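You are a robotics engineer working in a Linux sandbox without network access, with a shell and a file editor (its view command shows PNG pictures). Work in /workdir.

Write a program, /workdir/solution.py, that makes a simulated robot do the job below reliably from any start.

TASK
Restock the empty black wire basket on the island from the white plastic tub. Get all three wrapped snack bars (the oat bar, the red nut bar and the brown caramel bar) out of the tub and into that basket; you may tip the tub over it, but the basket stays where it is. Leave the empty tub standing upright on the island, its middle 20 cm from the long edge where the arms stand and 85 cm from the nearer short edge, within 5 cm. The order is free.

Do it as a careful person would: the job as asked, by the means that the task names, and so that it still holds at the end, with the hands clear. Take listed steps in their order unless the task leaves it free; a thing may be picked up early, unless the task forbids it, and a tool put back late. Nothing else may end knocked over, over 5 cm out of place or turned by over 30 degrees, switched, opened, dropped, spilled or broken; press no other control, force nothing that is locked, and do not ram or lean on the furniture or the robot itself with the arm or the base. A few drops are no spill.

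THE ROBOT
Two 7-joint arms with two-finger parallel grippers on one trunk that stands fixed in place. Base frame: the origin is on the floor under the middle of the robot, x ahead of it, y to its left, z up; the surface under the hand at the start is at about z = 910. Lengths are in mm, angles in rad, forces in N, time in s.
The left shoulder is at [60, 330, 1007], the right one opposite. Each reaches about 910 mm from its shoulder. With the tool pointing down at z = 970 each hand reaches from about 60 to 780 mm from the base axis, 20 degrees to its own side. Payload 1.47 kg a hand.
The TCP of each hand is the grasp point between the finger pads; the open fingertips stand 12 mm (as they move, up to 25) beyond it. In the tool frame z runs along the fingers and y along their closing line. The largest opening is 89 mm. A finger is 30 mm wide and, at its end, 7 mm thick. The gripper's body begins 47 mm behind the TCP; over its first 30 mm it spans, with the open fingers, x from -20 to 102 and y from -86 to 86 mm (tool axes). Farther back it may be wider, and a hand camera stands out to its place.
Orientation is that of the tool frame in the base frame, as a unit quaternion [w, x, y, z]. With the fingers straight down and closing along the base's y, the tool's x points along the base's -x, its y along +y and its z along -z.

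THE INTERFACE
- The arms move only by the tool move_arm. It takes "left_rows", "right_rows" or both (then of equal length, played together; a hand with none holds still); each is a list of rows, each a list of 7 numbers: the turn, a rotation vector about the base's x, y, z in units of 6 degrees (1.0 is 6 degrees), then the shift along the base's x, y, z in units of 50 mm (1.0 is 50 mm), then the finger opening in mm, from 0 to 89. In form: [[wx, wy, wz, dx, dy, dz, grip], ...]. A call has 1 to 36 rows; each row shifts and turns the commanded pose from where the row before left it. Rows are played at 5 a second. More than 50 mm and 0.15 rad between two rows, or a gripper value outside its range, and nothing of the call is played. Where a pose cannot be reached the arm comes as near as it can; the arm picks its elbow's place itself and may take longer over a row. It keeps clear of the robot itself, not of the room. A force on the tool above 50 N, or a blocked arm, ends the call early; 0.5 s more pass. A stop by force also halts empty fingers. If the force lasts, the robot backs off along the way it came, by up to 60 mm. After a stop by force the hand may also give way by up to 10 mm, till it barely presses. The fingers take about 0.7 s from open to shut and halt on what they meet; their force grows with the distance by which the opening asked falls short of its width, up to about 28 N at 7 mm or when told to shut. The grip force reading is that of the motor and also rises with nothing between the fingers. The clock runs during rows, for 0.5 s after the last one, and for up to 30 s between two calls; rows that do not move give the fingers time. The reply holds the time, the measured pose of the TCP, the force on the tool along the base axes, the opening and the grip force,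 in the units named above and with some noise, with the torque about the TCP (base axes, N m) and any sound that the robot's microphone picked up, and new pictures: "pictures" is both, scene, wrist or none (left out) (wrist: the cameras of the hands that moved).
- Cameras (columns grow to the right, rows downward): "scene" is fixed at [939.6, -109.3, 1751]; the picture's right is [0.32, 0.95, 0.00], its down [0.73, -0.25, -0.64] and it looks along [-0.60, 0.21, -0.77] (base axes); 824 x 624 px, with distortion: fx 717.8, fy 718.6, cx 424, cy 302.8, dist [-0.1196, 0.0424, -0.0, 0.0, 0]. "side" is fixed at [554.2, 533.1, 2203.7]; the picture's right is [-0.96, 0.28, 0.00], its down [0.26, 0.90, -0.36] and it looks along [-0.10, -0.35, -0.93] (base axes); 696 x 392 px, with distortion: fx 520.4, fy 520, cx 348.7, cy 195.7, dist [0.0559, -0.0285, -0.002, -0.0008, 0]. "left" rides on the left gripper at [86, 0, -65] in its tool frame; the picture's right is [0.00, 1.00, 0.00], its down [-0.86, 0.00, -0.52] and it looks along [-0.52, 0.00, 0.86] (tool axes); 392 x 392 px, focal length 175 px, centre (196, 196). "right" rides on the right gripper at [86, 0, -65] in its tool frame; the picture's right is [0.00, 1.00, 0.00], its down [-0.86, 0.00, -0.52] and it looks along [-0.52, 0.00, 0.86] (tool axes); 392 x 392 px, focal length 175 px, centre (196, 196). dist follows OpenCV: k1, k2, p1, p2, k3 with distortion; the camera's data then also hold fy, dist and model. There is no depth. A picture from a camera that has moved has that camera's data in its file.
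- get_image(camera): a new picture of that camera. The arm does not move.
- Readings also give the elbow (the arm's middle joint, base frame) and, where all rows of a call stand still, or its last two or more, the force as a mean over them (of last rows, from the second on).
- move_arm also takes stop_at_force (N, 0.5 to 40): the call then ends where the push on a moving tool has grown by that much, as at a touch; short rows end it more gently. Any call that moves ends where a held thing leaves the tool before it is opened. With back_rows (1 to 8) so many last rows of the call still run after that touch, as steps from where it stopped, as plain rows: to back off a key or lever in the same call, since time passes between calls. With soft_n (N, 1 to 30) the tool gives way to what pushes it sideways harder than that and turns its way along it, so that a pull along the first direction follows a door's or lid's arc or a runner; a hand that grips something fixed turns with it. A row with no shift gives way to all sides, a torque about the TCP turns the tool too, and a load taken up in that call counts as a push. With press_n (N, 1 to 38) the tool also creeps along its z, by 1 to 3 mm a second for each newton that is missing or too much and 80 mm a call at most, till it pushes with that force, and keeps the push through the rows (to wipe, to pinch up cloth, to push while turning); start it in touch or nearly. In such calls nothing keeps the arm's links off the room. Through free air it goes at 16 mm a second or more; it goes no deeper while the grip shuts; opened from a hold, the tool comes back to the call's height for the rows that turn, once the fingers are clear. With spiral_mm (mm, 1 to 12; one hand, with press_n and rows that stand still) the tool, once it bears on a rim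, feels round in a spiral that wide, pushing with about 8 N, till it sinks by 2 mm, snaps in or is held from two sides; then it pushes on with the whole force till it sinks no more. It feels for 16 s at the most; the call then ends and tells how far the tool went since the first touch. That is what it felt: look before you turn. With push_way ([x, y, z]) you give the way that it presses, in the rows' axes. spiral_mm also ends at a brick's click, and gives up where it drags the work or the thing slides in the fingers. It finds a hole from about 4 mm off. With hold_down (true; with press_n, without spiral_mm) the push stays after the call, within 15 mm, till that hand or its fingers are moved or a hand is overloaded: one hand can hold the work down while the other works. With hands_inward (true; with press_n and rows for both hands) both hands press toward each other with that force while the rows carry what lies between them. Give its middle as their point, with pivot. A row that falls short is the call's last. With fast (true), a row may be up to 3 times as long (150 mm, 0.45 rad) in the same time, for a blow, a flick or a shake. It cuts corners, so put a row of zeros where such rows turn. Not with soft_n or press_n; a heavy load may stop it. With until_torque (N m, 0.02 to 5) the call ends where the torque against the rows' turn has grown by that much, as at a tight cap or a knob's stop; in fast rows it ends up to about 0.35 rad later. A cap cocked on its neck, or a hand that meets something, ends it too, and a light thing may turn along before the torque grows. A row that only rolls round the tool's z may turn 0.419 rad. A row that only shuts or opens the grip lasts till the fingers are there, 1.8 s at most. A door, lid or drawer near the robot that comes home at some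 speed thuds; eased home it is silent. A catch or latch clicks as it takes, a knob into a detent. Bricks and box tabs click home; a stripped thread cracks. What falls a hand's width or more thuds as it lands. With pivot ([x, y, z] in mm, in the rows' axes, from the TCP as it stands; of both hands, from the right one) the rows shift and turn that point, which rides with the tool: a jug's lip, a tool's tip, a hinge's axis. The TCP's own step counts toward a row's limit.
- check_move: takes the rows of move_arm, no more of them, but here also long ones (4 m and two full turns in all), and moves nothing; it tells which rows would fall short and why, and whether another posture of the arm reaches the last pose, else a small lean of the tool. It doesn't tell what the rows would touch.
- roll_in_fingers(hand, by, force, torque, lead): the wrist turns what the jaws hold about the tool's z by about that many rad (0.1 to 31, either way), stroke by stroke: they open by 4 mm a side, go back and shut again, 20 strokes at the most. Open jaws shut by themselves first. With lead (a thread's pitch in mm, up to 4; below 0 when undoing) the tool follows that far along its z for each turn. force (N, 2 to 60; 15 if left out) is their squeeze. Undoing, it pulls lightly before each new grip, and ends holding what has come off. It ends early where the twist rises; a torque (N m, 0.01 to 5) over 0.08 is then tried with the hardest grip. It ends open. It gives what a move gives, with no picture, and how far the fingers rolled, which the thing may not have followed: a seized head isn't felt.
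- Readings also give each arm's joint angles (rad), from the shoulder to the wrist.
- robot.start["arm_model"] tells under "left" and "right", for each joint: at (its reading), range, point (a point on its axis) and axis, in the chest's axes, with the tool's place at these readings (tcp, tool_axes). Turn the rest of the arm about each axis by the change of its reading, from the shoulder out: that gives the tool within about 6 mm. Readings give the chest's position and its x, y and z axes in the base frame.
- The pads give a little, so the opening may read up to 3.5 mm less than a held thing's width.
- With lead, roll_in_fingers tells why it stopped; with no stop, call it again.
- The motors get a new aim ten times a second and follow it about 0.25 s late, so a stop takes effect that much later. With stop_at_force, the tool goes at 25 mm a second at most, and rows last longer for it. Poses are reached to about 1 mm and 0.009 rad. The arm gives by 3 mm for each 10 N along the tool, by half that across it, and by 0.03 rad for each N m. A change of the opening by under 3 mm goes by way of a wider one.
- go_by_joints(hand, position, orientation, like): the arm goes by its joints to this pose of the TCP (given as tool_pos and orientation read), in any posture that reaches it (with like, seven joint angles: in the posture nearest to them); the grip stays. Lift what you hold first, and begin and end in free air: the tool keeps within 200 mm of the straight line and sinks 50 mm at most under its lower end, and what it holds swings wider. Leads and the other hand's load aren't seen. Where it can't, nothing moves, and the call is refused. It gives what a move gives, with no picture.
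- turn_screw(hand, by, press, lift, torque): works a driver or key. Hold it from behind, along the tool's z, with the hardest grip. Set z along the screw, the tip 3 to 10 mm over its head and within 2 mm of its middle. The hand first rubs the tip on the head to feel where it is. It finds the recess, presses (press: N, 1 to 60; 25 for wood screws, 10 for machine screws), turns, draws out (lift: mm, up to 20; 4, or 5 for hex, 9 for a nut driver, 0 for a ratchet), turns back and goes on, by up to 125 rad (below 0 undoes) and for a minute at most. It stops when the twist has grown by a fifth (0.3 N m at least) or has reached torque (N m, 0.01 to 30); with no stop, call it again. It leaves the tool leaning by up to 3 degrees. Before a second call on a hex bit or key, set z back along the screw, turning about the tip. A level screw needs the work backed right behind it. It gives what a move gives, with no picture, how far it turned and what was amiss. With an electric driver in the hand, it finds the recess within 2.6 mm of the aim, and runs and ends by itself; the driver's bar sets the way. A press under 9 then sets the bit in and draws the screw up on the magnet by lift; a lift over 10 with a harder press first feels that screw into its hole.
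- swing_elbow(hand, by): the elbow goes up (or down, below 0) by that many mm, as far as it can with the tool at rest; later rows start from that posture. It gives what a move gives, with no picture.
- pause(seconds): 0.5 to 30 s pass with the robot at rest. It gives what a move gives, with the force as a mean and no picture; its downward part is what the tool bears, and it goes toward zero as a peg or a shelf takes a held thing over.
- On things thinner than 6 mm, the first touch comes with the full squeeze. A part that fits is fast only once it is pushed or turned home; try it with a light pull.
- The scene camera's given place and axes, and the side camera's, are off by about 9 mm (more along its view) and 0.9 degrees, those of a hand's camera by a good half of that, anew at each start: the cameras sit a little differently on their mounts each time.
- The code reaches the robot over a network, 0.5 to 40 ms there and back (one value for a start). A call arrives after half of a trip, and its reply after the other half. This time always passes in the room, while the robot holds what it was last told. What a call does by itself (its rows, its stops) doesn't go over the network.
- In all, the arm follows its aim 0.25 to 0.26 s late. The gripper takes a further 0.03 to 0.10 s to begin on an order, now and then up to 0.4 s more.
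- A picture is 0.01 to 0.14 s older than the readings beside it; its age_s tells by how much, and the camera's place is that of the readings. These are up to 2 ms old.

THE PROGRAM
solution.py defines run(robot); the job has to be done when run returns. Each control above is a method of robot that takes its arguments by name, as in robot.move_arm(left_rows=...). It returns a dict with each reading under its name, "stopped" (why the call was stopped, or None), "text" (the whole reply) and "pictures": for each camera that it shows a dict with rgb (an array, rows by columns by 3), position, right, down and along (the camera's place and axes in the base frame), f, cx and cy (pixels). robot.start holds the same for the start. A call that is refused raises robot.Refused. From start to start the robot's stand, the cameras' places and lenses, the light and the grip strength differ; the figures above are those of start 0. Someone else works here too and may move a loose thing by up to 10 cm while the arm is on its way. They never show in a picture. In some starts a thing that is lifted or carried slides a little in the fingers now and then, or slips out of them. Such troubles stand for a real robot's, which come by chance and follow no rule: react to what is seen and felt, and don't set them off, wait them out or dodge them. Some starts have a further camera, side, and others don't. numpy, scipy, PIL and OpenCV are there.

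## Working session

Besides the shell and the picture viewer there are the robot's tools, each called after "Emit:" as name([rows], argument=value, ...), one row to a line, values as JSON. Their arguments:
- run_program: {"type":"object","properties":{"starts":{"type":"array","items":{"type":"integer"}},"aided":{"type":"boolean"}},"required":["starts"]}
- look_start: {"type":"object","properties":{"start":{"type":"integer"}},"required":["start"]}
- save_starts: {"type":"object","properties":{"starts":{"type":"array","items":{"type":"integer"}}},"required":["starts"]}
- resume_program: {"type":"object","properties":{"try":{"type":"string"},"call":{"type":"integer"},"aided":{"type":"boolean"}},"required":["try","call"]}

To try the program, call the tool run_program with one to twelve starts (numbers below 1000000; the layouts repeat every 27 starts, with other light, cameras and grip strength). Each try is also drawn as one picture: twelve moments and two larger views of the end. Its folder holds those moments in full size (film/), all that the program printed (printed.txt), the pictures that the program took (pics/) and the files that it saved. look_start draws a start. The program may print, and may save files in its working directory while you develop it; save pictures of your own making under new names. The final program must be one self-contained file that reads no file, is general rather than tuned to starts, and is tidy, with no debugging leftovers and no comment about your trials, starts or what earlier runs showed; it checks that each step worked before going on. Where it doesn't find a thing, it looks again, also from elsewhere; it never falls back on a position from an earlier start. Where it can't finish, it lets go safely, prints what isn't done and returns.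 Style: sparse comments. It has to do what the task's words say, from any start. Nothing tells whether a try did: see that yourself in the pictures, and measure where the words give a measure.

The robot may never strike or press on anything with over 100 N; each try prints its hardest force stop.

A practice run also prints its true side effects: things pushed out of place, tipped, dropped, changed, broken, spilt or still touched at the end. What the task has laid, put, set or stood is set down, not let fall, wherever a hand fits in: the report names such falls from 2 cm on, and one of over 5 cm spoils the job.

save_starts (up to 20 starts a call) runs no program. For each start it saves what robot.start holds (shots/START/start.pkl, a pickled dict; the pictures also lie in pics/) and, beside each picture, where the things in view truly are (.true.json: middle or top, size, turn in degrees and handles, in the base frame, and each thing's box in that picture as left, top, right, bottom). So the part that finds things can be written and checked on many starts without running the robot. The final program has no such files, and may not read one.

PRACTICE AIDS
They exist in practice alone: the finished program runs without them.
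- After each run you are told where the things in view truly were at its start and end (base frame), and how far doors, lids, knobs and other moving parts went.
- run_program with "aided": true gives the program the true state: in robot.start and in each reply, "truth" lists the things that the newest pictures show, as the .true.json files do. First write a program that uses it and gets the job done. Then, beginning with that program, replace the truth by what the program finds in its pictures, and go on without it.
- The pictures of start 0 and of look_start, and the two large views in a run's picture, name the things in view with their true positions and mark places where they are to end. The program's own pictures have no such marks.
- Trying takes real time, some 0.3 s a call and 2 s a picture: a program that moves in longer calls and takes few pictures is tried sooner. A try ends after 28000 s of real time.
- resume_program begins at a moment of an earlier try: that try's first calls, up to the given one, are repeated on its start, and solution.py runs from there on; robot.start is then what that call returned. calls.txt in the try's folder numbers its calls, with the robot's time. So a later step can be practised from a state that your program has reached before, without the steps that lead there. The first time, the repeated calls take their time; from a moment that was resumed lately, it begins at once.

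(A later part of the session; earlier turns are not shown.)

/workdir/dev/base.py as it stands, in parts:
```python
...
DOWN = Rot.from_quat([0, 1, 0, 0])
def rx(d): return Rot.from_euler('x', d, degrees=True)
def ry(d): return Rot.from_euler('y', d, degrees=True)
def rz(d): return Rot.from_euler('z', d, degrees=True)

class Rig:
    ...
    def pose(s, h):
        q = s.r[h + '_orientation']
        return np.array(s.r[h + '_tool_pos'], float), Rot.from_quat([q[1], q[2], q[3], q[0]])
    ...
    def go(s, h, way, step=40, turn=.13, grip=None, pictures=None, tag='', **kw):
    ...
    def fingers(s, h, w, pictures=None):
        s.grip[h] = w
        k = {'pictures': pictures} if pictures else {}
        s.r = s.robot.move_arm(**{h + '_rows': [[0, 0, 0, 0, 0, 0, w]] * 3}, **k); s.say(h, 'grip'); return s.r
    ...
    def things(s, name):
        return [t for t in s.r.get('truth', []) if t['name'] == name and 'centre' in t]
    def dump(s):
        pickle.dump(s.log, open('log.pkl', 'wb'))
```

View /workdir/runs/004_start0/film.png

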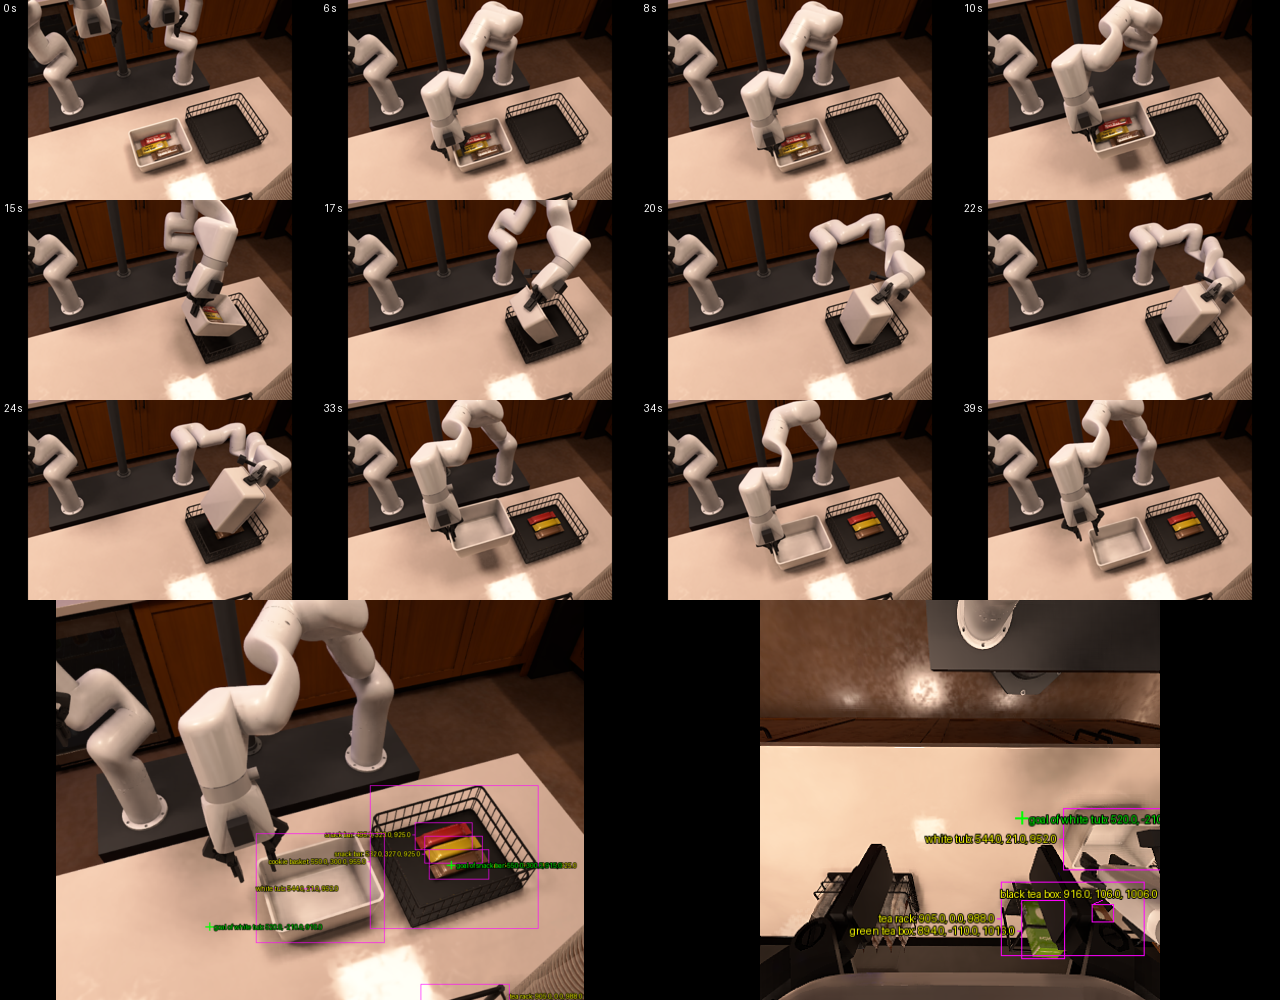

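```bash
cd /workdir/runs/; for s in 0 1; do grep -v "^   #\|err" 004_start$s/printed.txt | sed 's/F \[.*q \[/q [/' | cut -c1-130; done; grep "^   #" 004_start0/printed.txt | cut -c1-170 | head -12
```

```text
 t 1.9 right [302.3, -381.9, 1250.8] q [0.83, -0.7, -0.46, 1.66, -0.33, 2.1, -2.84] stop None {}
hover t 4.6 left [523.1, -82.1, 1040.4] q [0.78, 0.35, 0.07, 1.45, -0.37, 1.19, -2.2] stop None {}
down t 6.2 left [552.2, -77.2, 976.2] q [0.74, 0.43, 0.06, 1.52, -0.38, 1.03, -2.2] stop None {}
grip t 7.8 left [552.2, -77.1, 975.9] q [0.74, 0.43, 0.06, 1.52, -0.38, 1.03, -2.2] stop None {}
lift t 8.7 left [547.2, -76.5, 1013.6] q [0.74, 0.39, 0.07, 1.48, -0.37, 1.1, -2.22] stop None {}
lift2 t 10.1 left [549.9, -76.8, 1084.7] q [0.74, 0.43, 0.08, 1.22, -0.36, 1.34, -2.28] stop None {}
over t 12.6 left [549.4, 111.8, 1085.2] q [0.52, -0.02, -0.01, 1.82, -0.28, 1.09, -2.54] stop None {}
t30 t 14.8 left [551.5, 149.7, 1139.4] q [0.47, -0.2, -0.2, 1.94, 0.32, 0.95, -2.94] stop None {}
t60 t 17.1 left [549.0, 208.2, 1137.3] q [1.28, -0.63, -1.07, 2.16, 0.4, 0.75, -3.06] stop None {}
t85 t 19.0 left [552.2, 269.8, 1120.0] q [1.42, -1.19, -1.3, 2.25, 0.26, 0.65, -3.06] stop None {}
t100 t 20.4 left [549.0, 315.3, 1121.3] q [1.4, -1.47, -1.36, 2.25, 0.22, 0.69, -3.06] stop None {}
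t112 t 21.5 left [550.0, 350.9, 1116.6] q [1.4, -1.68, -1.41, 2.22, 0.22, 0.73, -3.07] stop None {}
up t 22.7 left [548.8, 331.8, 1160.1] q [1.44, -1.68, -1.31, 2.25, 0.18, 0.64, -2.95] stop None {}
up2 t 23.8 left [551.5, 332.2, 1210.0] q [1.5, -1.64, -1.21, 2.18, 0.18, 0.63, -2.86] stop None {}
back t 30.1 left [547.8, 112.1, 1095.1] q [1.66, -0.08, -1.1, 1.81, -0.35, 1.12, -2.5] stop None {}
home t 32.7 left [548.9, -77.2, 1095.1] q [1.41, 0.58, -0.94, 1.2, 0.19, 1.33, -2.57] stop None {}
low t 34.4 left [548.2, -77.5, 992.9] q [1.49, 0.58, -0.93, 1.5, 0.2, 1.04, -2.54] stop None {}
 t 36.0 left [547.7, -75.9, 976.0] q [1.48, 0.59, -0.91, 1.54, 0.19, 1.0, -2.53] stop stopped in row 5 (left hand): the force on t
grip t 37.6 left [548.0, -75.1, 975.9] q [1.48, 0.59, -0.91, 1.55, 0.19, 1.0, -2.54] stop None {}
 t 39.5 left [516.3, -85.9, 1066.9] q [1.56, 0.49, -0.96, 1.4, 0.12, 1.22, -2.49] stop None {}
 t 1.5 right [300.3, -380.0, 1248.5] q [1.13, -0.81, -0.51, 1.66, -0.44, 2.18, -2.64] stop None {}
hover t 4.8 left [574.9, -131.9, 1041.7] q [0.97, 0.7, -0.26, 0.94, -0.14, 1.34, -2.35] stop None {}
down t 7.1 left [598.4, -126.5, 974.5] q [0.97, 0.73, -0.3, 1.08, -0.11, 1.15, -2.36] stop None {}
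grip t 8.6 left [598.4, -126.5, 974.4] q [0.97, 0.73, -0.3, 1.08, -0.11, 1.15, -2.36] stop None {}
lift t 9.9 left [599.6, -127.1, 1015.0] q [0.95, 0.75, -0.29, 0.94, -0.1, 1.27, -2.38] stop None {}
lift2 t 11.3 left [598.8, -124.8, 1079.1] q [0.88, 0.9, -0.27, 0.47, -0.08, 1.57, -2.44] stop None {}
over t 13.9 left [599.2, 62.7, 1084.0] q [0.87, 0.23, -0.37, 1.53, -0.18, 1.14, -2.58] stop None {}
t30 t 16.0 left [600.0, 99.3, 1139.8] q [0.71, 0.01, -0.4, 1.73, 0.34, 0.95, -2.88] stop None {}
t60 t 18.3 left [599.5, 157.1, 1135.4] q [1.63, -0.51, -1.32, 2.0, 0.46, 0.69, -3.06] stop None {}
t85 t 20.2 left [600.8, 218.6, 1120.7] q [1.66, -1.14, -1.37, 2.14, 0.27, 0.53, -3.06] stop None {}
t100 t 21.5 left [600.1, 267.1, 1122.2] q [1.63, -1.45, -1.38, 2.14, 0.2, 0.57, -3.06] stop None {}
t112 t 22.8 left [599.7, 300.6, 1114.7] q [1.61, -1.71, -1.4, 2.14, 0.16, 0.6, -3.07] stop None {}
up t 24.0 left [599.3, 280.1, 1160.5] q [1.67, -1.69, -1.31, 2.15, 0.11, 0.52, -2.94] stop None {}
up2 t 25.1 left [601.1, 282.2, 1210.1] q [1.72, -1.64, -1.22, 2.09, 0.08, 0.51, -2.83] stop None {}
back t 31.4 left [599.4, 61.9, 1094.8] q [2.79, -0.44, -1.95, 1.46, -0.73, 1.35, -2.28] stop None {}
home t 33.0 left [599.1, -18.4, 1094.8] q [3.06, -0.88, -1.6, 1.15, -1.27, 1.73, -2.09] stop None {}
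low t 33.9 left [598.9, -19.3, 1092.8] q [3.06, -0.88, -1.6, 1.15, -1.27, 1.73, -2.09] stop None {}
 t 34.8 left [599.6, -21.5, 1089.8] q [3.07, -0.92, -1.56, 1.15, -1.33, 1.76, -2.07] stop None {}
grip t 36.3 left [599.5, -21.5, 1089.8] q [3.06, -0.92, -1.55, 1.17, -1.33, 1.75, -2.06] stop None {}
 t 37.0 left [599.3, -22.1, 1089.3] q [3.06, -0.9, -1.58, 1.17, -1.3, 1.73, -2.06] stop None {}
   # hover [('sna', [536, -4, 924], 92, 0), ('sna', [568, 45, 924], 92, 0), ('sna', [501, 20, 924], 90, 0), ('whi', [549, 20, 952], 90, 0)] []
   # down [('sna', [536, -4, 924], 92, 0), ('sna', [568, 45, 924], 92, 0), ('sna', [501, 20, 924], 90, 0), ('whi', [549, 20, 952], 90, 0)] []
   # shut [('sna', [536, -5, 924], 92, 0), ('sna', [568, 45, 924], 92, 0), ('sna', [501, 20, 924], 90, 0), ('whi', [549, 20, 952], 90, 0)] []
   # lift [('sna', [531, -5, 960], 92, 2), ('sna', [563, 44, 959], 92, 2), ('sna', [496, 19, 959], 90, 2), ('whi', [544, 20, 987], 90, 2)] []
   # lift2 [('sna', [534, -4, 1033], 92, 0), ('sna', [566, 45, 1032], 92, 0), ('sna', [499, 20, 1033], 90, 0), ('whi', [547, 20, 1061], 90, 0)] []
   # over [('sna', [533, 184, 1032], 92, 1), ('sna', [565, 233, 1032], 92, 1), ('sna', [498, 208, 1032], 90, 1), ('whi', [546, 208, 1060], 90, 1)] []
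   # t30 [('sna', [535, 230, 1032], 90, 31), ('sna', [568, 230, 1032], 91, 31), ('sna', [501, 231, 1032], 89, 31), ('whi', [549, 221, 1070], 89, 31)] []
   # t60 [('sna', [531, 224, 1003], 91, 61), ('sna', [565, 224, 1004], 92, 61), ('sna', [497, 224, 1003], 90, 61), ('whi', [546, 235, 1041], 90, 61)] []
   # t85 [('sna', [535, 228, 992], 95, 86), ('sna', [568, 228, 992], 103, 86), ('sna', [501, 228, 992], 88, 86), ('whi', [549, 254, 1022], 87, 86)] []
   # t100 [('sna', [530, 324, 932], -94, 167), ('sna', [566, 317, 934], -92, 167), ('sna', [494, 314, 934], -91, 166), ('whi', [545, 275, 1030], -91, 100)] []
   # t112 [('sna', [531, 326, 934], -93, 165), ('sna', [567, 319, 936], -90, 163), ('sna', [495, 316, 937], -89, 162), ('whi', [547, 293, 1036], -90, 112)] []
   # up [('sna', [533, 333, 945], -91, 152), ('sna', [567, 327, 946], -92, 151), ('sna', [495, 326, 946], -90, 150), ('whi', [545, 274, 1079], -90, 112)] []
```

```bash
cd /workdir; cat > dev/e3.py <<'E'
import sys
OUT=[]
def tub(g):
    return g.things('white tub')[0]
def show(g, tag):
    print('   #', tag, [(t['name'][:3],[int(v) for v in t['centre']],int(t['yaw']),t['tilt']) for t in g.r.get('truth',[]) if 'centre' in t and t['name'] in ('white tub','snack bar')], [l for l in g.r['text'].split('\n') if 'sound' in l or 'hear' in l])
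def run(robot):
    import builtins
    f=open('log.txt','w'); real=builtins.print
    globals()['print']=lambda *a: real(*a,file=f,flush=True)
    try: main(robot)
    finally: real(*OUT)
def main(robot):
    g = Rig(robot); h='left'
    t = tub(g); c = np.array(t['centre'])
    b = g.things('cookie basket'); b = np.array(b[0]['centre']) if b else c+[1,280,3]
    g.go('right', [((300, -380, 1250), DOWN)])
    g.go(h, [((380,150,1230), rz(90)*DOWN),((450,100,1200), rz(179)*DOWN)], pictures='both'); show(g,'turned')
    Rg = rx(5)*ry(-20)*rz(180)*DOWN
    pg = np.array([0,-96,62.])
    for k in range(3):
        t = tub(g); T = rz(t['yaw']-90 if t['yaw']>0 else t['yaw']+90); o = np.array([t['centre'][0],t['centre'][1],910.])
        g.go(h, [(o+T.apply(pg-70*Rg.apply([0,0,1])), T*Rg)], grip=50, pictures='both', tag='hover'); show(g,'hover')
        if np.linalg.norm(np.array(tub(g)['centre'][:2])-o[:2])<3: break
    if np.linalg.norm(o[:2]-c[:2])>5: OUT.append(f'MOVED {o[:2]-c[:2]} yaw {t["yaw"]} k={k}')
    g.go(h, [(o+T.apply(pg), T*Rg)], step=15, tag='down')
    g.fingers(h, 0, pictures='both'); show(g,'shut')
    def at(F, th):
        T = rx(-th); o = np.array(F)-T.apply([0,92,0]); return o+T.apply(pg), T*Rg
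    B = np.array([b[0],b[1],910.])
    seq = [('lift',[(o+T.apply(pg)+[0,0,40], T*Rg)]), ('lift2',[(o+T.apply(pg)+[0,0,110], T*Rg)]), ('over',[at(B+[0,0,110],0)]), ('t60',[at(B+[0,-20,80],30),at(B+[0,-55,30],60)]),
      ('t112',[at(B+[0,-80,18],85),at(B+[0,-80,38],100),at(B+[0,-80,56],112)]), ('up2',[at(B+[0,-100,100],112),at(B+[0,-100,150],112)]),('back',[at(B+[0,0,130],45),at(B+[0,0,120],0)]),('home',[(o+T.apply(pg)+[0,0,120], T*Rg)]),('low',[(o+T.apply(pg)+[0,0,15], T*Rg)])]
    for tag,w in seq:
        g.go(h, w, step=20, turn=.07, pictures='both' if tag in('lift2','t112','back') else 'scene', tag=tag); show(g,tag)
        p,R=g.pose(h); err=np.linalg.norm(p-w[-1][0])
        rel=np.round(R.inv().apply(np.array(tub(g)['centre'])-p)) if g.things('white tub') else None
        print('      err', np.round(err), 'rel', rel)
        if g.r['stopped'] or g.r[h+'_gripper_width']<1 or err>15:
            OUT.append(f"LOST {tag} t={g.r['time']} {g.r['stopped']} w={g.r[h+'_gripper_width']} err={err:.0f}")
            print('LOST', g.r['text'][-600:]); g.r = robot.pause(seconds=1); g.fingers(h,0,pictures='both'); show(g,'lost'); g.dump(); return
        OUT.append(f'{tag}{rel}')
    g.go(h, [(o+T.apply(pg)+[0,0,-10], T*Rg)], step=5, stop_at_force=3)
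    g.fingers(h, 50)
    g.go(h, [(o+T.apply(pg-100*Rg.apply([0,0,1])), T*Rg)], pictures='both'); show(g,'end')
    g.dump()
E
cat dev/base.py dev/e3.py > solution.py
```

```text
(no output)
```

Emit:
run_program(starts=[1,2,3,4,5,6,7,8,9,10], aided=true)

```text
start 1: the program ran to its end; ended at 44 s after 17 calls; force stops 0; side effects: none; picture: runs/005_start1/film.png
truly, at the start (base frame, mm): snack bar middle [586.0, -55.0, 924.0], turned 92.0 degrees; cookie basket top [600.0, 250.0, 915.0], turned 90.0 degrees; snack bar middle [618.0, -5.0, 924.0], turned 92.0 degrees; snack bar middle [551.0, -30.0, 924.0], turned 90.0 degrees; white tub middle [599.0, -30.0, 952.0], turned 90.0 degrees; cookie basket middle [600.0, 250.0, 955.0], turned 90.0 degrees
truly, at the end (base frame, mm): snack bar middle [589.0, 279.0, 925.0], turned -89.0 degrees; cookie basket top [600.0, 250.0, 915.0], turned 90.0 degrees; snack bar middle [624.0, 275.0, 925.0], turned -90.0 degrees; snack bar middle [542.0, 280.0, 925.0], turned -88.0 degrees; white tub middle [598.0, -30.0, 952.0], turned 90.0 degrees; island snack end top [560.0, -850.0, 910.0], turned 90.0 degrees; green tea box middle [944.0, -160.0, 1016.0], turned 84.0 degrees; mint tea box middle [955.0, -52.0, 1006.0], turned 84.0 degrees; cookie basket middle [600.0, 250.0, 955.0], turned 90.0 degrees; tea rack middle [955.0, -50.0, 988.0], turned 84.0 degrees; black tea box middle [966.0, 56.0, 1006.0], turned 84.0 degrees
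lift[-10. -94.  26.] lift2[-10. -94.  25.] over[-10. -94.  25.] t60[ -9. -94.  24.] t112[ -9. -94.  24.] up2[-10. -94.  24.] back[-10. -94.  25.] home[-10. -94.  25.] low[-10. -94.  24.]

start 2: the program ran to its end; ended at 42 s after 16 calls; force stops 0; side effects: bar basket was pushed out of place; sachet box is still touched; picture: runs/005_start2/film.png
truly, at the start (base frame, mm): snack bar middle [586.0, -5.0, 924.0], turned 92.0 degrees; cookie basket top [600.0, 300.0, 915.0], turned 90.0 degrees; snack bar middle [618.0, 45.0, 924.0], turned 92.0 degrees; snack bar middle [551.0, 20.0, 924.0], turned 90.0 degrees; white tub middle [599.0, 20.0, 952.0], turned 90.0 degrees; island snack end top [560.0, -800.0, 910.0], turned 90.0 degrees; cookie basket middle [600.0, 300.0, 955.0], turned 90.0 degrees
truly, at the end (base frame, mm): snack bar middle [590.0, 263.0, 920.0], turned -89.0 degrees; cookie basket top [597.0, 459.0, 915.0], turned 90.0 degrees; snack bar middle [628.0, 260.0, 920.0], turned -91.0 degrees; snack bar middle [545.0, 258.0, 920.0], turned -97.0 degrees; white tub middle [600.0, 20.0, 956.0], turned 91.0 degrees; island snack end top [560.0, -800.0, 910.0], turned 90.0 degrees; green tea box middle [944.0, -110.0, 1016.0], turned 84.0 degrees; mint tea box middle [955.0, -2.0, 1006.0], turned 84.0 degrees; tea rack middle [955.0, 0.0, 988.0], turned 84.0 degrees; black tea box middle [966.0, 106.0, 1006.0], turned 84.0 degrees
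lift[-20. -93.  59.] lift2[-19. -93.  60.] over[-20. -93.  60.] t60[-20. -94.  58.] t112[-19. -95.  57.] up2[-20. -95.  56.] back[-24. -89.  77.] home[-24. -89.  78.] LOST low t=38.9 None w=3.2 err=27

start 3: the program ran to its end; ended at 42 s after 17 calls; force stops 0; side effects: none; picture: runs/005_start3/film.png
truly, at the start (base frame, mm): snack bar middle [536.0, -4.0, 924.0], turned 92.0 degrees; cookie basket top [550.0, 300.0, 915.0], turned 90.0 degrees; snack bar middle [568.0, 45.0, 924.0], turned 92.0 degrees; snack bar middle [501.0, 20.0, 924.0], turned 90.0 degrees; white tub middle [549.0, 20.0, 952.0], turned 90.0 degrees; cookie basket middle [550.0, 300.0, 955.0], turned 90.0 degrees
truly, at the end (base frame, mm): snack bar middle [537.0, 325.0, 925.0], turned -89.0 degrees; cookie basket top [550.0, 300.0, 915.0], turned 90.0 degrees; snack bar middle [571.0, 321.0, 925.0], turned -91.0 degrees; snack bar middle [497.0, 322.0, 925.0], turned -90.0 degrees; white tub middle [549.0, 21.0, 952.0], turned 90.0 degrees; island snack end top [510.0, -800.0, 910.0], turned 90.0 degrees; green tea box middle [894.0, -110.0, 1016.0], turned 84.0 degrees; mint tea box middle [905.0, -2.0, 1006.0], turned 84.0 degrees; cookie basket middle [550.0, 300.0, 955.0], turned 90.0 degrees; tea rack middle [905.0, 0.0, 988.0], turned 84.0 degrees; black tea box middle [916.0, 106.0, 1006.0], turned 84.0 degrees
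lift[-10. -93.  27.] lift2[-11. -94.  27.] over[-11. -94.  27.] t60[-11. -94.  27.] t112[ -9. -94.  26.] up2[-10. -94.  26.] back[-10. -94.  27.] home[-11. -94.  27.] low[-10. -94.  27.]

start 4: the program ran to its end; ended at 44 s after 17 calls; force stops 0; side effects: none; picture: runs/005_start4/film.png
truly, at the start (base frame, mm): snack bar middle [586.0, -54.0, 924.0], turned 92.0 degrees; cookie basket top [600.0, 250.0, 915.0], turned 90.0 degrees; snack bar middle [618.0, -5.0, 924.0], turned 92.0 degrees; snack bar middle [551.0, -30.0, 924.0], turned 90.0 degrees; white tub middle [599.0, -30.0, 952.0], turned 90.0 degrees; cookie basket middle [600.0, 250.0, 955.0], turned 90.0 degrees
truly, at the end (base frame, mm): snack bar middle [588.0, 274.0, 925.0], turned -88.0 degrees; cookie basket top [600.0, 250.0, 915.0], turned 90.0 degrees; snack bar middle [626.0, 273.0, 925.0], turned -89.0 degrees; snack bar middle [550.0, 271.0, 925.0], turned -89.0 degrees; white tub middle [600.0, -29.0, 952.0], turned 89.0 degrees; island snack end top [560.0, -850.0, 910.0], turned 90.0 degrees; green tea box middle [944.0, -160.0, 1016.0], turned 84.0 degrees; mint tea box middle [955.0, -52.0, 1006.0], turned 84.0 degrees; cookie basket middle [600.0, 250.0, 955.0], turned 90.0 degrees; tea rack middle [955.0, -50.0, 988.0], turned 84.0 degrees; black tea box middle [966.0, 56.0, 1006.0], turned 84.0 degrees
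lift[ -9. -94.  27.] lift2[ -8. -94.  27.] over[ -9. -94.  27.] t60[ -8. -94.  26.] t112[-10. -95.  28.] up2[-10. -94.  29.] back[-10. -94.  30.] home[-10. -94.  30.] low[-10. -94.  29.]

start 5: the program ran to its end; ended at 41 s after 17 calls; force stops 0; side effects: none; picture: runs/005_start5/film.png
truly, at the start (base frame, mm): snack bar middle [586.0, -5.0, 924.0], turned 92.0 degrees; cookie basket top [600.0, 300.0, 915.0], turned 90.0 degrees; snack bar middle [618.0, 45.0, 924.0], turned 92.0 degrees; snack bar middle [551.0, 20.0, 924.0], turned 90.0 degrees; white tub middle [599.0, 20.0, 952.0], turned 90.0 degrees; cookie basket middle [600.0, 300.0, 955.0], turned 90.0 degrees
truly, at the end (base frame, mm): snack bar middle [586.0, 328.0, 925.0], turned -91.0 degrees; cookie basket top [600.0, 300.0, 915.0], turned 90.0 degrees; snack bar middle [623.0, 323.0, 925.0], turned -90.0 degrees; snack bar middle [550.0, 322.0, 925.0], turned -91.0 degrees; white tub middle [596.0, 19.0, 952.0], turned 90.0 degrees; island snack end top [560.0, -800.0, 910.0], turned 90.0 degrees; green tea box middle [944.0, -110.0, 1016.0], turned 84.0 degrees; mint tea box middle [955.0, -2.0, 1006.0], turned 84.0 degrees; cookie basket middle [600.0, 300.0, 955.0], turned 90.0 degrees; tea rack middle [955.0, 0.0, 988.0], turned 84.0 degrees; black tea box middle [966.0, 106.0, 1006.0], turned 84.0 degrees
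lift[-11. -94.  27.] lift2[-12. -94.  27.] over[-12. -94.  28.] t60[-11. -94.  27.] t112[-12. -94.  26.] up2[-12. -94.  26.] back[-12. -94.  27.] home[-12. -94.  27.] low[-12. -94.  27.]

start 6: the program ran to its end; ended at 44 s after 17 calls; force stops 0; side effects: none; picture: runs/005_start6/film.png
truly, at the start (base frame, mm): snack bar middle [536.0, -5.0, 924.0], turned 92.0 degrees; cookie basket top [550.0, 300.0, 915.0], turned 90.0 degrees; snack bar middle [568.0, 45.0, 924.0], turned 92.0 degrees; snack bar middle [501.0, 20.0, 924.0], turned 90.0 degrees; white tub middle [549.0, 20.0, 952.0], turned 90.0 degrees; cookie basket middle [550.0, 300.0, 955.0], turned 90.0 degrees
truly, at the end (base frame, mm): snack bar middle [537.0, 330.0, 925.0], turned -89.0 degrees; cookie basket top [550.0, 300.0, 915.0], turned 90.0 degrees; snack bar middle [573.0, 327.0, 925.0], turned -91.0 degrees; snack bar middle [490.0, 327.0, 925.0], turned -89.0 degrees; white tub middle [550.0, 19.0, 952.0], turned 90.0 degrees; island snack end top [510.0, -800.0, 910.0], turned 90.0 degrees; green tea box middle [894.0, -110.0, 1016.0], turned 84.0 degrees; mint tea box middle [905.0, -2.0, 1006.0], turned 84.0 degrees; cookie basket middle [550.0, 300.0, 955.0], turned 90.0 degrees; tea rack middle [905.0, 0.0, 988.0], turned 84.0 degrees; black tea box middle [916.0, 106.0, 1006.0], turned 84.0 degrees
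lift[ -7. -94.  28.] lift2[ -7. -94.  27.] over[ -7. -94.  28.] t60[ -8. -94.  27.] t112[ -8. -94.  26.] up2[ -8. -94.  26.] back[ -8. -94.  28.] home[ -8. -94.  28.] low[ -8. -94.  27.]

start 7: the program ran to its end; ended at 45 s after 17 calls; force stops 0; side effects: none; picture: runs/005_start7/film.png
truly, at the start (base frame, mm): snack bar middle [586.0, -55.0, 924.0], turned 92.0 degrees; cookie basket top [600.0, 250.0, 915.0], turned 90.0 degrees; snack bar middle [618.0, -5.0, 924.0], turned 92.0 degrees; snack bar middle [551.0, -30.0, 924.0], turned 90.0 degrees; white tub middle [599.0, -30.0, 952.0], turned 90.0 degrees; island snack end top [560.0, -850.0, 910.0], turned 90.0 degrees
truly, at the end (base frame, mm): snack bar middle [583.0, 274.0, 925.0], turned -89.0 degrees; cookie basket top [600.0, 250.0, 915.0], turned 90.0 degrees; snack bar middle [618.0, 270.0, 925.0], turned -89.0 degrees; snack bar middle [543.0, 273.0, 925.0], turned -84.0 degrees; white tub middle [601.0, -29.0, 952.0], turned 90.0 degrees; island snack end top [560.0, -850.0, 910.0], turned 90.0 degrees; green tea box middle [944.0, -160.0, 1016.0], turned 84.0 degrees; mint tea box middle [955.0, -52.0, 1006.0], turned 84.0 degrees; cookie basket middle [600.0, 250.0, 955.0], turned 90.0 degrees; tea rack middle [955.0, -50.0, 988.0], turned 84.0 degrees; black tea box middle [966.0, 56.0, 1006.0], turned 84.0 degrees
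lift[-10. -94.  27.] lift2[-10. -94.  27.] over[-11. -95.  31.] t60[-11. -94.  30.] t112[-10. -94.  29.] up2[-10. -94.  29.] back[-12. -95.  34.] home[-11. -94.  34.] low[-12. -94.  35.]

start 8: the program ran to its end; ended at 42 s after 17 calls; force stops 0; side effects: none; picture: runs/005_start8/film.png
truly, at the start (base frame, mm): snack bar middle [586.0, -5.0, 924.0], turned 92.0 degrees; cookie basket top [600.0, 300.0, 915.0], turned 90.0 degrees; snack bar middle [618.0, 45.0, 924.0], turned 92.0 degrees; snack bar middle [551.0, 20.0, 924.0], turned 90.0 degrees; white tub middle [599.0, 20.0, 952.0], turned 90.0 degrees; island snack end top [560.0, -800.0, 910.0], turned 90.0 degrees; cookie basket middle [600.0, 300.0, 955.0], turned 90.0 degrees
truly, at the end (base frame, mm): snack bar middle [584.0, 326.0, 925.0], turned -90.0 degrees; cookie basket top [600.0, 300.0, 915.0], turned 90.0 degrees; snack bar middle [620.0, 322.0, 925.0], turned -90.0 degrees; snack bar middle [546.0, 324.0, 925.0], turned -90.0 degrees; white tub middle [597.0, 21.0, 952.0], turned 90.0 degrees; island snack end top [560.0, -800.0, 910.0], turned 90.0 degrees; green tea box middle [944.0, -110.0, 1016.0], turned 84.0 degrees; mint tea box middle [955.0, -2.0, 1006.0], turned 84.0 degrees; cookie basket middle [600.0, 300.0, 955.0], turned 90.0 degrees; tea rack middle [955.0, 0.0, 988.0], turned 84.0 degrees
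lift[-12. -94.  28.] lift2[-12. -94.  28.] over[-12. -94.  28.] t60[-12. -95.  28.] t112[-12. -94.  26.] up2[-12. -94.  26.] back[-12. -94.  28.] home[-11. -94.  28.] low[-13. -94.  27.]

start 9: the program ran to its end; ended at 45 s after 17 calls; force stops 0; side effects: none; picture: runs/005_start9/film.png
truly, at the start (base frame, mm): snack bar middle [536.0, -5.0, 924.0], turned 92.0 degrees; cookie basket top [550.0, 300.0, 915.0], turned 90.0 degrees; snack bar middle [568.0, 45.0, 924.0], turned 92.0 degrees; snack bar middle [501.0, 20.0, 924.0], turned 90.0 degrees; white tub middle [549.0, 20.0, 952.0], turned 90.0 degrees; island snack end top [510.0, -800.0, 910.0], turned 90.0 degrees
truly, at the end (base frame, mm): snack bar middle [540.0, 325.0, 925.0], turned -89.0 degrees; cookie basket top [550.0, 300.0, 915.0], turned 90.0 degrees; snack bar middle [576.0, 321.0, 925.0], turned -90.0 degrees; snack bar middle [502.0, 324.0, 925.0], turned -90.0 degrees; white tub middle [551.0, 23.0, 952.0], turned 89.0 degrees; island snack end top [510.0, -800.0, 910.0], turned 90.0 degrees; green tea box middle [894.0, -110.0, 1016.0], turned 84.0 degrees; mint tea box middle [905.0, -2.0, 1006.0], turned 84.0 degrees; cookie basket middle [550.0, 300.0, 955.0], turned 90.0 degrees; tea rack middle [905.0, 0.0, 988.0], turned 84.0 degrees; black tea box middle [916.0, 106.0, 1006.0], turned 84.0 degrees
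lift[ -9. -94.  28.] lift2[-10. -94.  27.] over[-10. -94.  28.] t60[ -9. -94.  27.] t112[ -9. -94.  26.] up2[ -9. -94.  26.] back[-13. -94.  41.] home[-14. -94.  41.] low[-13. -95.  40.]

start 10: the program ran to its end; ended at 44 s after 17 calls; force stops 0; side effects: none; picture: runs/005_start10/film.png
truly, at the start (base frame, mm): snack bar middle [586.0, -55.0, 924.0], turned 92.0 degrees; cookie basket top [600.0, 250.0, 915.0], turned 90.0 degrees; snack bar middle [618.0, -5.0, 924.0], turned 92.0 degrees; snack bar middle [551.0, -30.0, 924.0], turned 90.0 degrees; white tub middle [599.0, -30.0, 952.0], turned 90.0 degrees; island snack end top [560.0, -850.0, 910.0], turned 90.0 degrees; cookie basket middle [600.0, 250.0, 955.0], turned 90.0 degrees
truly, at the end (base frame, mm): snack bar middle [577.0, 268.0, 925.0], turned -86.0 degrees; cookie basket top [600.0, 250.0, 915.0], turned 90.0 degrees; snack bar middle [613.0, 270.0, 925.0], turned -88.0 degrees; snack bar middle [542.0, 269.0, 925.0], turned -83.0 degrees; white tub middle [601.0, -27.0, 952.0], turned 90.0 degrees; island snack end top [560.0, -850.0, 910.0], turned 90.0 degrees; green tea box middle [944.0, -160.0, 1016.0], turned 84.0 degrees; mint tea box middle [955.0, -52.0, 1006.0], turned 84.0 degrees; cookie basket middle [600.0, 250.0, 955.0], turned 90.0 degrees; tea rack middle [955.0, -50.0, 988.0], turned 84.0 degrees; black tea box middle [966.0, 56.0, 1006.0], turned 84.0 degrees
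lift[-10. -94.  27.] lift2[-11. -94.  32.] over[-11. -94.  32.] t60[-10. -94.  31.] t112[-11. -94.  33.] up2[-11. -94.  33.] back[-10. -94.  31.] home[-11. -94.  36.] low[-12. -94.  36.]
```

View /workdir/runs/005_start2/film.png

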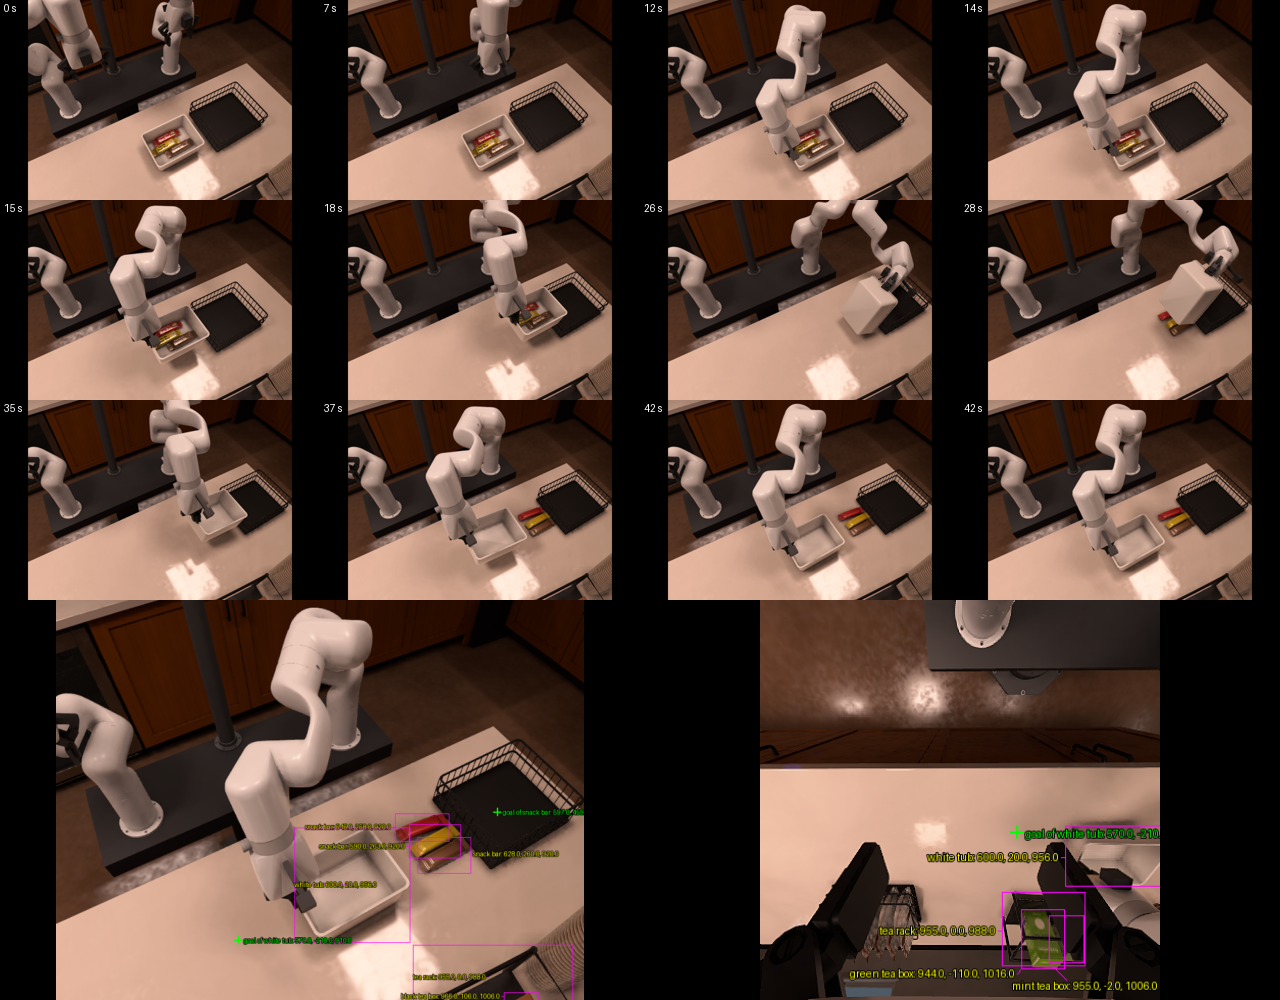

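```bash
cd /workdir/runs/; grep -v "err" 005_start2/log.txt | cut -c1-200 | head -16;  grep -v "^   #\|err" 005_start1/log.txt | sed 's/F \[.*q \[/q [/' | cut -c1-110
```

```text
 t 1.8 right [300.1, -378.9, 1249.7] F [0.4, -0.3, 0.0] T [-0.02, 0.0, 0.0] w 88.7 0.0 q [1.11, -0.8, -0.5, 1.66, -0.43, 2.17, -2.66] stop None {}
 t 7.3 left [449.1, 100.2, 1199.4] F [0.5, -0.6, -0.1] T [0.0, 0.0, 0.0] w 88.7 0.1 q [0.68, 0.02, -0.14, 1.34, 0.0, 1.78, 0.52] stop None {}
   # turned [('sna', [586, -5, 924], 92, 0), ('sna', [618, 45, 924], 92, 0), ('sna', [551, 20, 924], 90, 0), ('whi', [599, 20, 952], 90, 0)] []
hover t 9.3 left [575.8, -82.7, 1039.8] F [-1.0, -0.3, 0.5] T [0.0, 0.04, -0.01] w 50.1 0.1 q [0.87, 0.5, -0.14, 1.24, -0.25, 1.21, 0.81] stop None {}
   # hover [('sna', [586, -5, 924], 92, 0), ('sna', [618, 45, 924], 92, 0), ('sna', [551, 20, 924], 90, 0), ('whi', [599, 20, 952], 90, 0)] []
down t 10.8 left [598.6, -76.0, 971.6] F [0.0, 0.9, 0.7] T [-0.04, -0.01, 0.03] w 50.1 0.0 q [0.83, 0.56, -0.14, 1.35, -0.25, 1.04, 0.81] stop None {}
grip t 12.4 left [598.5, -76.0, 970.7] F [0.2, 0.8, -0.3] T [0.04, 0.04, 0.01] w 2.8 24.9 q [0.84, 0.56, -0.14, 1.35, -0.25, 1.04, 0.81] stop None {}
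   # shut [('sna', [586, -4, 924], 92, 0), ('sna', [618, 45, 924], 91, 0), ('sna', [551, 20, 924], 90, 0), ('whi', [599, 20, 952], 90, 0)] []
lift t 13.6 left [598.0, -76.2, 1010.3] F [-0.4, 0.1, -3.8] T [-0.28, -0.03, 0.01] w 3.1 25.3 q [0.83, 0.55, -0.14, 1.26, -0.24, 1.14, 0.78] stop None {}
   # lift [('sna', [587, -3, 928], 92, 2), ('sna', [619, 47, 927], 91, 2), ('sna', [552, 22, 928], 89, 2), ('whi', [600, 22, 956], 89, 2)] []
lift2 t 14.9 left [601.9, -73.7, 1081.7] F [-0.9, 0.3, -3.3] T [-0.28, -0.02, 0.0] w 3.1 25.5 q [0.82, 0.59, -0.13, 0.99, -0.22, 1.35, 0.73] stop None {}
   # lift2 [('sna', [590, -1, 999], 92, 3), ('sna', [622, 49, 997], 92, 3), ('sna', [555, 23, 998], 90, 3), ('whi', [604, 24, 1026], 90, 3)] []
over t 18.2 left [599.6, 108.7, 1081.7] F [0.4, -0.3, -3.1] T [-0.26, 0.0, 0.01] w 3.1 25.7 q [0.66, 0.14, -0.2, 1.65, -0.24, 1.09, 0.53] stop None {}
   # over [('sna', [588, 183, 1000], 92, 2), ('sna', [620, 233, 999], 92, 2), ('sna', [553, 207, 999], 90, 2), ('whi', [601, 207, 1028], 90, 2)] []
t60 t 22.2 left [598.5, 206.4, 1134.9] F [-0.6, -0.7, -3.6] T [0.03, -0.01, 0.02] w 2.8 25.2 q [0.4, -0.06, -0.47, 1.93, 1.04, 1.11, -0.31] stop None {}
   # t60 [('sna', [587, 200, 985], 90, 60), ('sna', [622, 200, 985], 90, 60), ('sna', [554, 201, 985], 89, 60), ('whi', [600, 211, 1023], 90, 60)] []
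 t 1.5 right [300.3, -380.0, 1248.5] q [1.13, -0.81, -0.51, 1.66, -0.44, 2.18, -2.64] stop None {}
 t 7.0 left [449.8, 99.8, 1200.5] q [0.66, 0.02, -0.13, 1.33, 0.0, 1.79, 0.51] stop None {}
hover t 9.5 left [574.3, -132.2, 1039.0] q [0.91, 0.67, -0.13, 0.97, -0.23, 1.32, 0.83] stop None {}
down t 11.2 left [599.7, -126.4, 970.4] q [0.87, 0.72, -0.13, 1.08, -0.24, 1.16, 0.84] stop None {}
grip t 12.7 left [599.9, -125.8, 969.6] q [0.87, 0.73, -0.13, 1.08, -0.24, 1.16, 0.84] stop None {}
lift t 13.9 left [598.4, -125.7, 1012.2] q [0.87, 0.73, -0.13, 0.96, -0.23, 1.27, 0.81] stop None {}
lift2 t 16.7 left [598.3, -125.6, 1081.6] q [0.99, 0.99, -0.88, 0.4, 0.45, 1.62, 0.6] stop None {}
over t 19.4 left [601.4, 60.9, 1081.6] q [1.39, 0.4, -1.06, 1.51, 0.14, 1.15, 0.37] stop None {}
t60 t 23.3 left [599.6, 155.8, 1133.7] q [1.44, -0.24, -1.26, 1.96, 0.83, 0.84, -0.14] stop None {}
t112 t 26.6 left [600.4, 297.8, 1116.4] q [1.59, -0.94, -1.68, 2.06, 1.15, 1.03, -0.54] stop None {}
up2 t 28.3 left [600.6, 279.1, 1211.3] q [1.54, -0.84, -1.49, 2.0, 1.21, 1.0, -0.38] stop None {}
back t 34.8 left [600.0, 61.2, 1091.7] q [1.39, 0.36, -1.04, 1.51, 0.1, 1.14, 0.38] stop None {}
home t 37.3 left [597.7, -114.3, 1090.9] q [0.93, 0.97, -0.73, 0.37, 0.34, 1.66, 0.61] stop None {}
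low t 39.1 left [600.1, -124.6, 987.6] q [1.13, 0.8, -0.62, 1.03, 0.14, 1.2, 0.67] stop None {}
 t 40.9 left [598.4, -125.7, 969.6] q [1.14, 0.79, -0.61, 1.09, 0.14, 1.15, 0.67] stop stopped in row 6 (left 
grip t 42.5 left [598.4, -125.7, 969.5] q [1.14, 0.79, -0.61, 1.09, 0.14, 1.15, 0.67] stop None {}
 t 43.6 left [565.2, -132.9, 1064.8] q [1.15, 0.73, -0.61, 0.9, 0.11, 1.39, 0.69] stop None {}
```

```bash
cd /workdir; cat > mont.py <<'E'
import sys
from PIL import Image, ImageDraw
out,cols,size=sys.argv[1],int(sys.argv[2]),int(sys.argv[3]); fs=sys.argv[4:]
ims=[Image.open(f).convert('RGB') for f in fs]
ims=[i.resize((size,int(size*i.height/i.width)),Image.LANCZOS) for i in ims]
h=max(i.height for i in ims)
W=Image.new('RGB',(cols*size,h*((len(ims)+cols-1)//cols)))
for k,i in enumerate(ims):
    ImageDraw.Draw(i).text((3,3),fs[k].replace('runs/','').replace('/pics',''),fill=(0,255,0)); W.paste(i,((k%cols)*size,(k//cols)*h))
W.save(out)
E
ls runs/005_start2/pics/*left.png; python3 mont.py pics/a.png 4 392 runs/005_start2/pics/00[2357]_left.png runs/005_start2/pics/01[02]_left.png runs/005_start3/pics/00[57]_left.png runs/005_start3/pics/01[02]_left.png runs/005_start6/pics/00[37]_left.png
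```

```text
runs/005_start2/pics/000_left.png
runs/005_start2/pics/002_left.png
runs/005_start2/pics/003_left.png
runs/005_start2/pics/005_left.png
runs/005_start2/pics/007_left.png
runs/005_start2/pics/010_left.png
runs/005_start2/pics/012_left.png
runs/005_start2/pics/016_left.png
```

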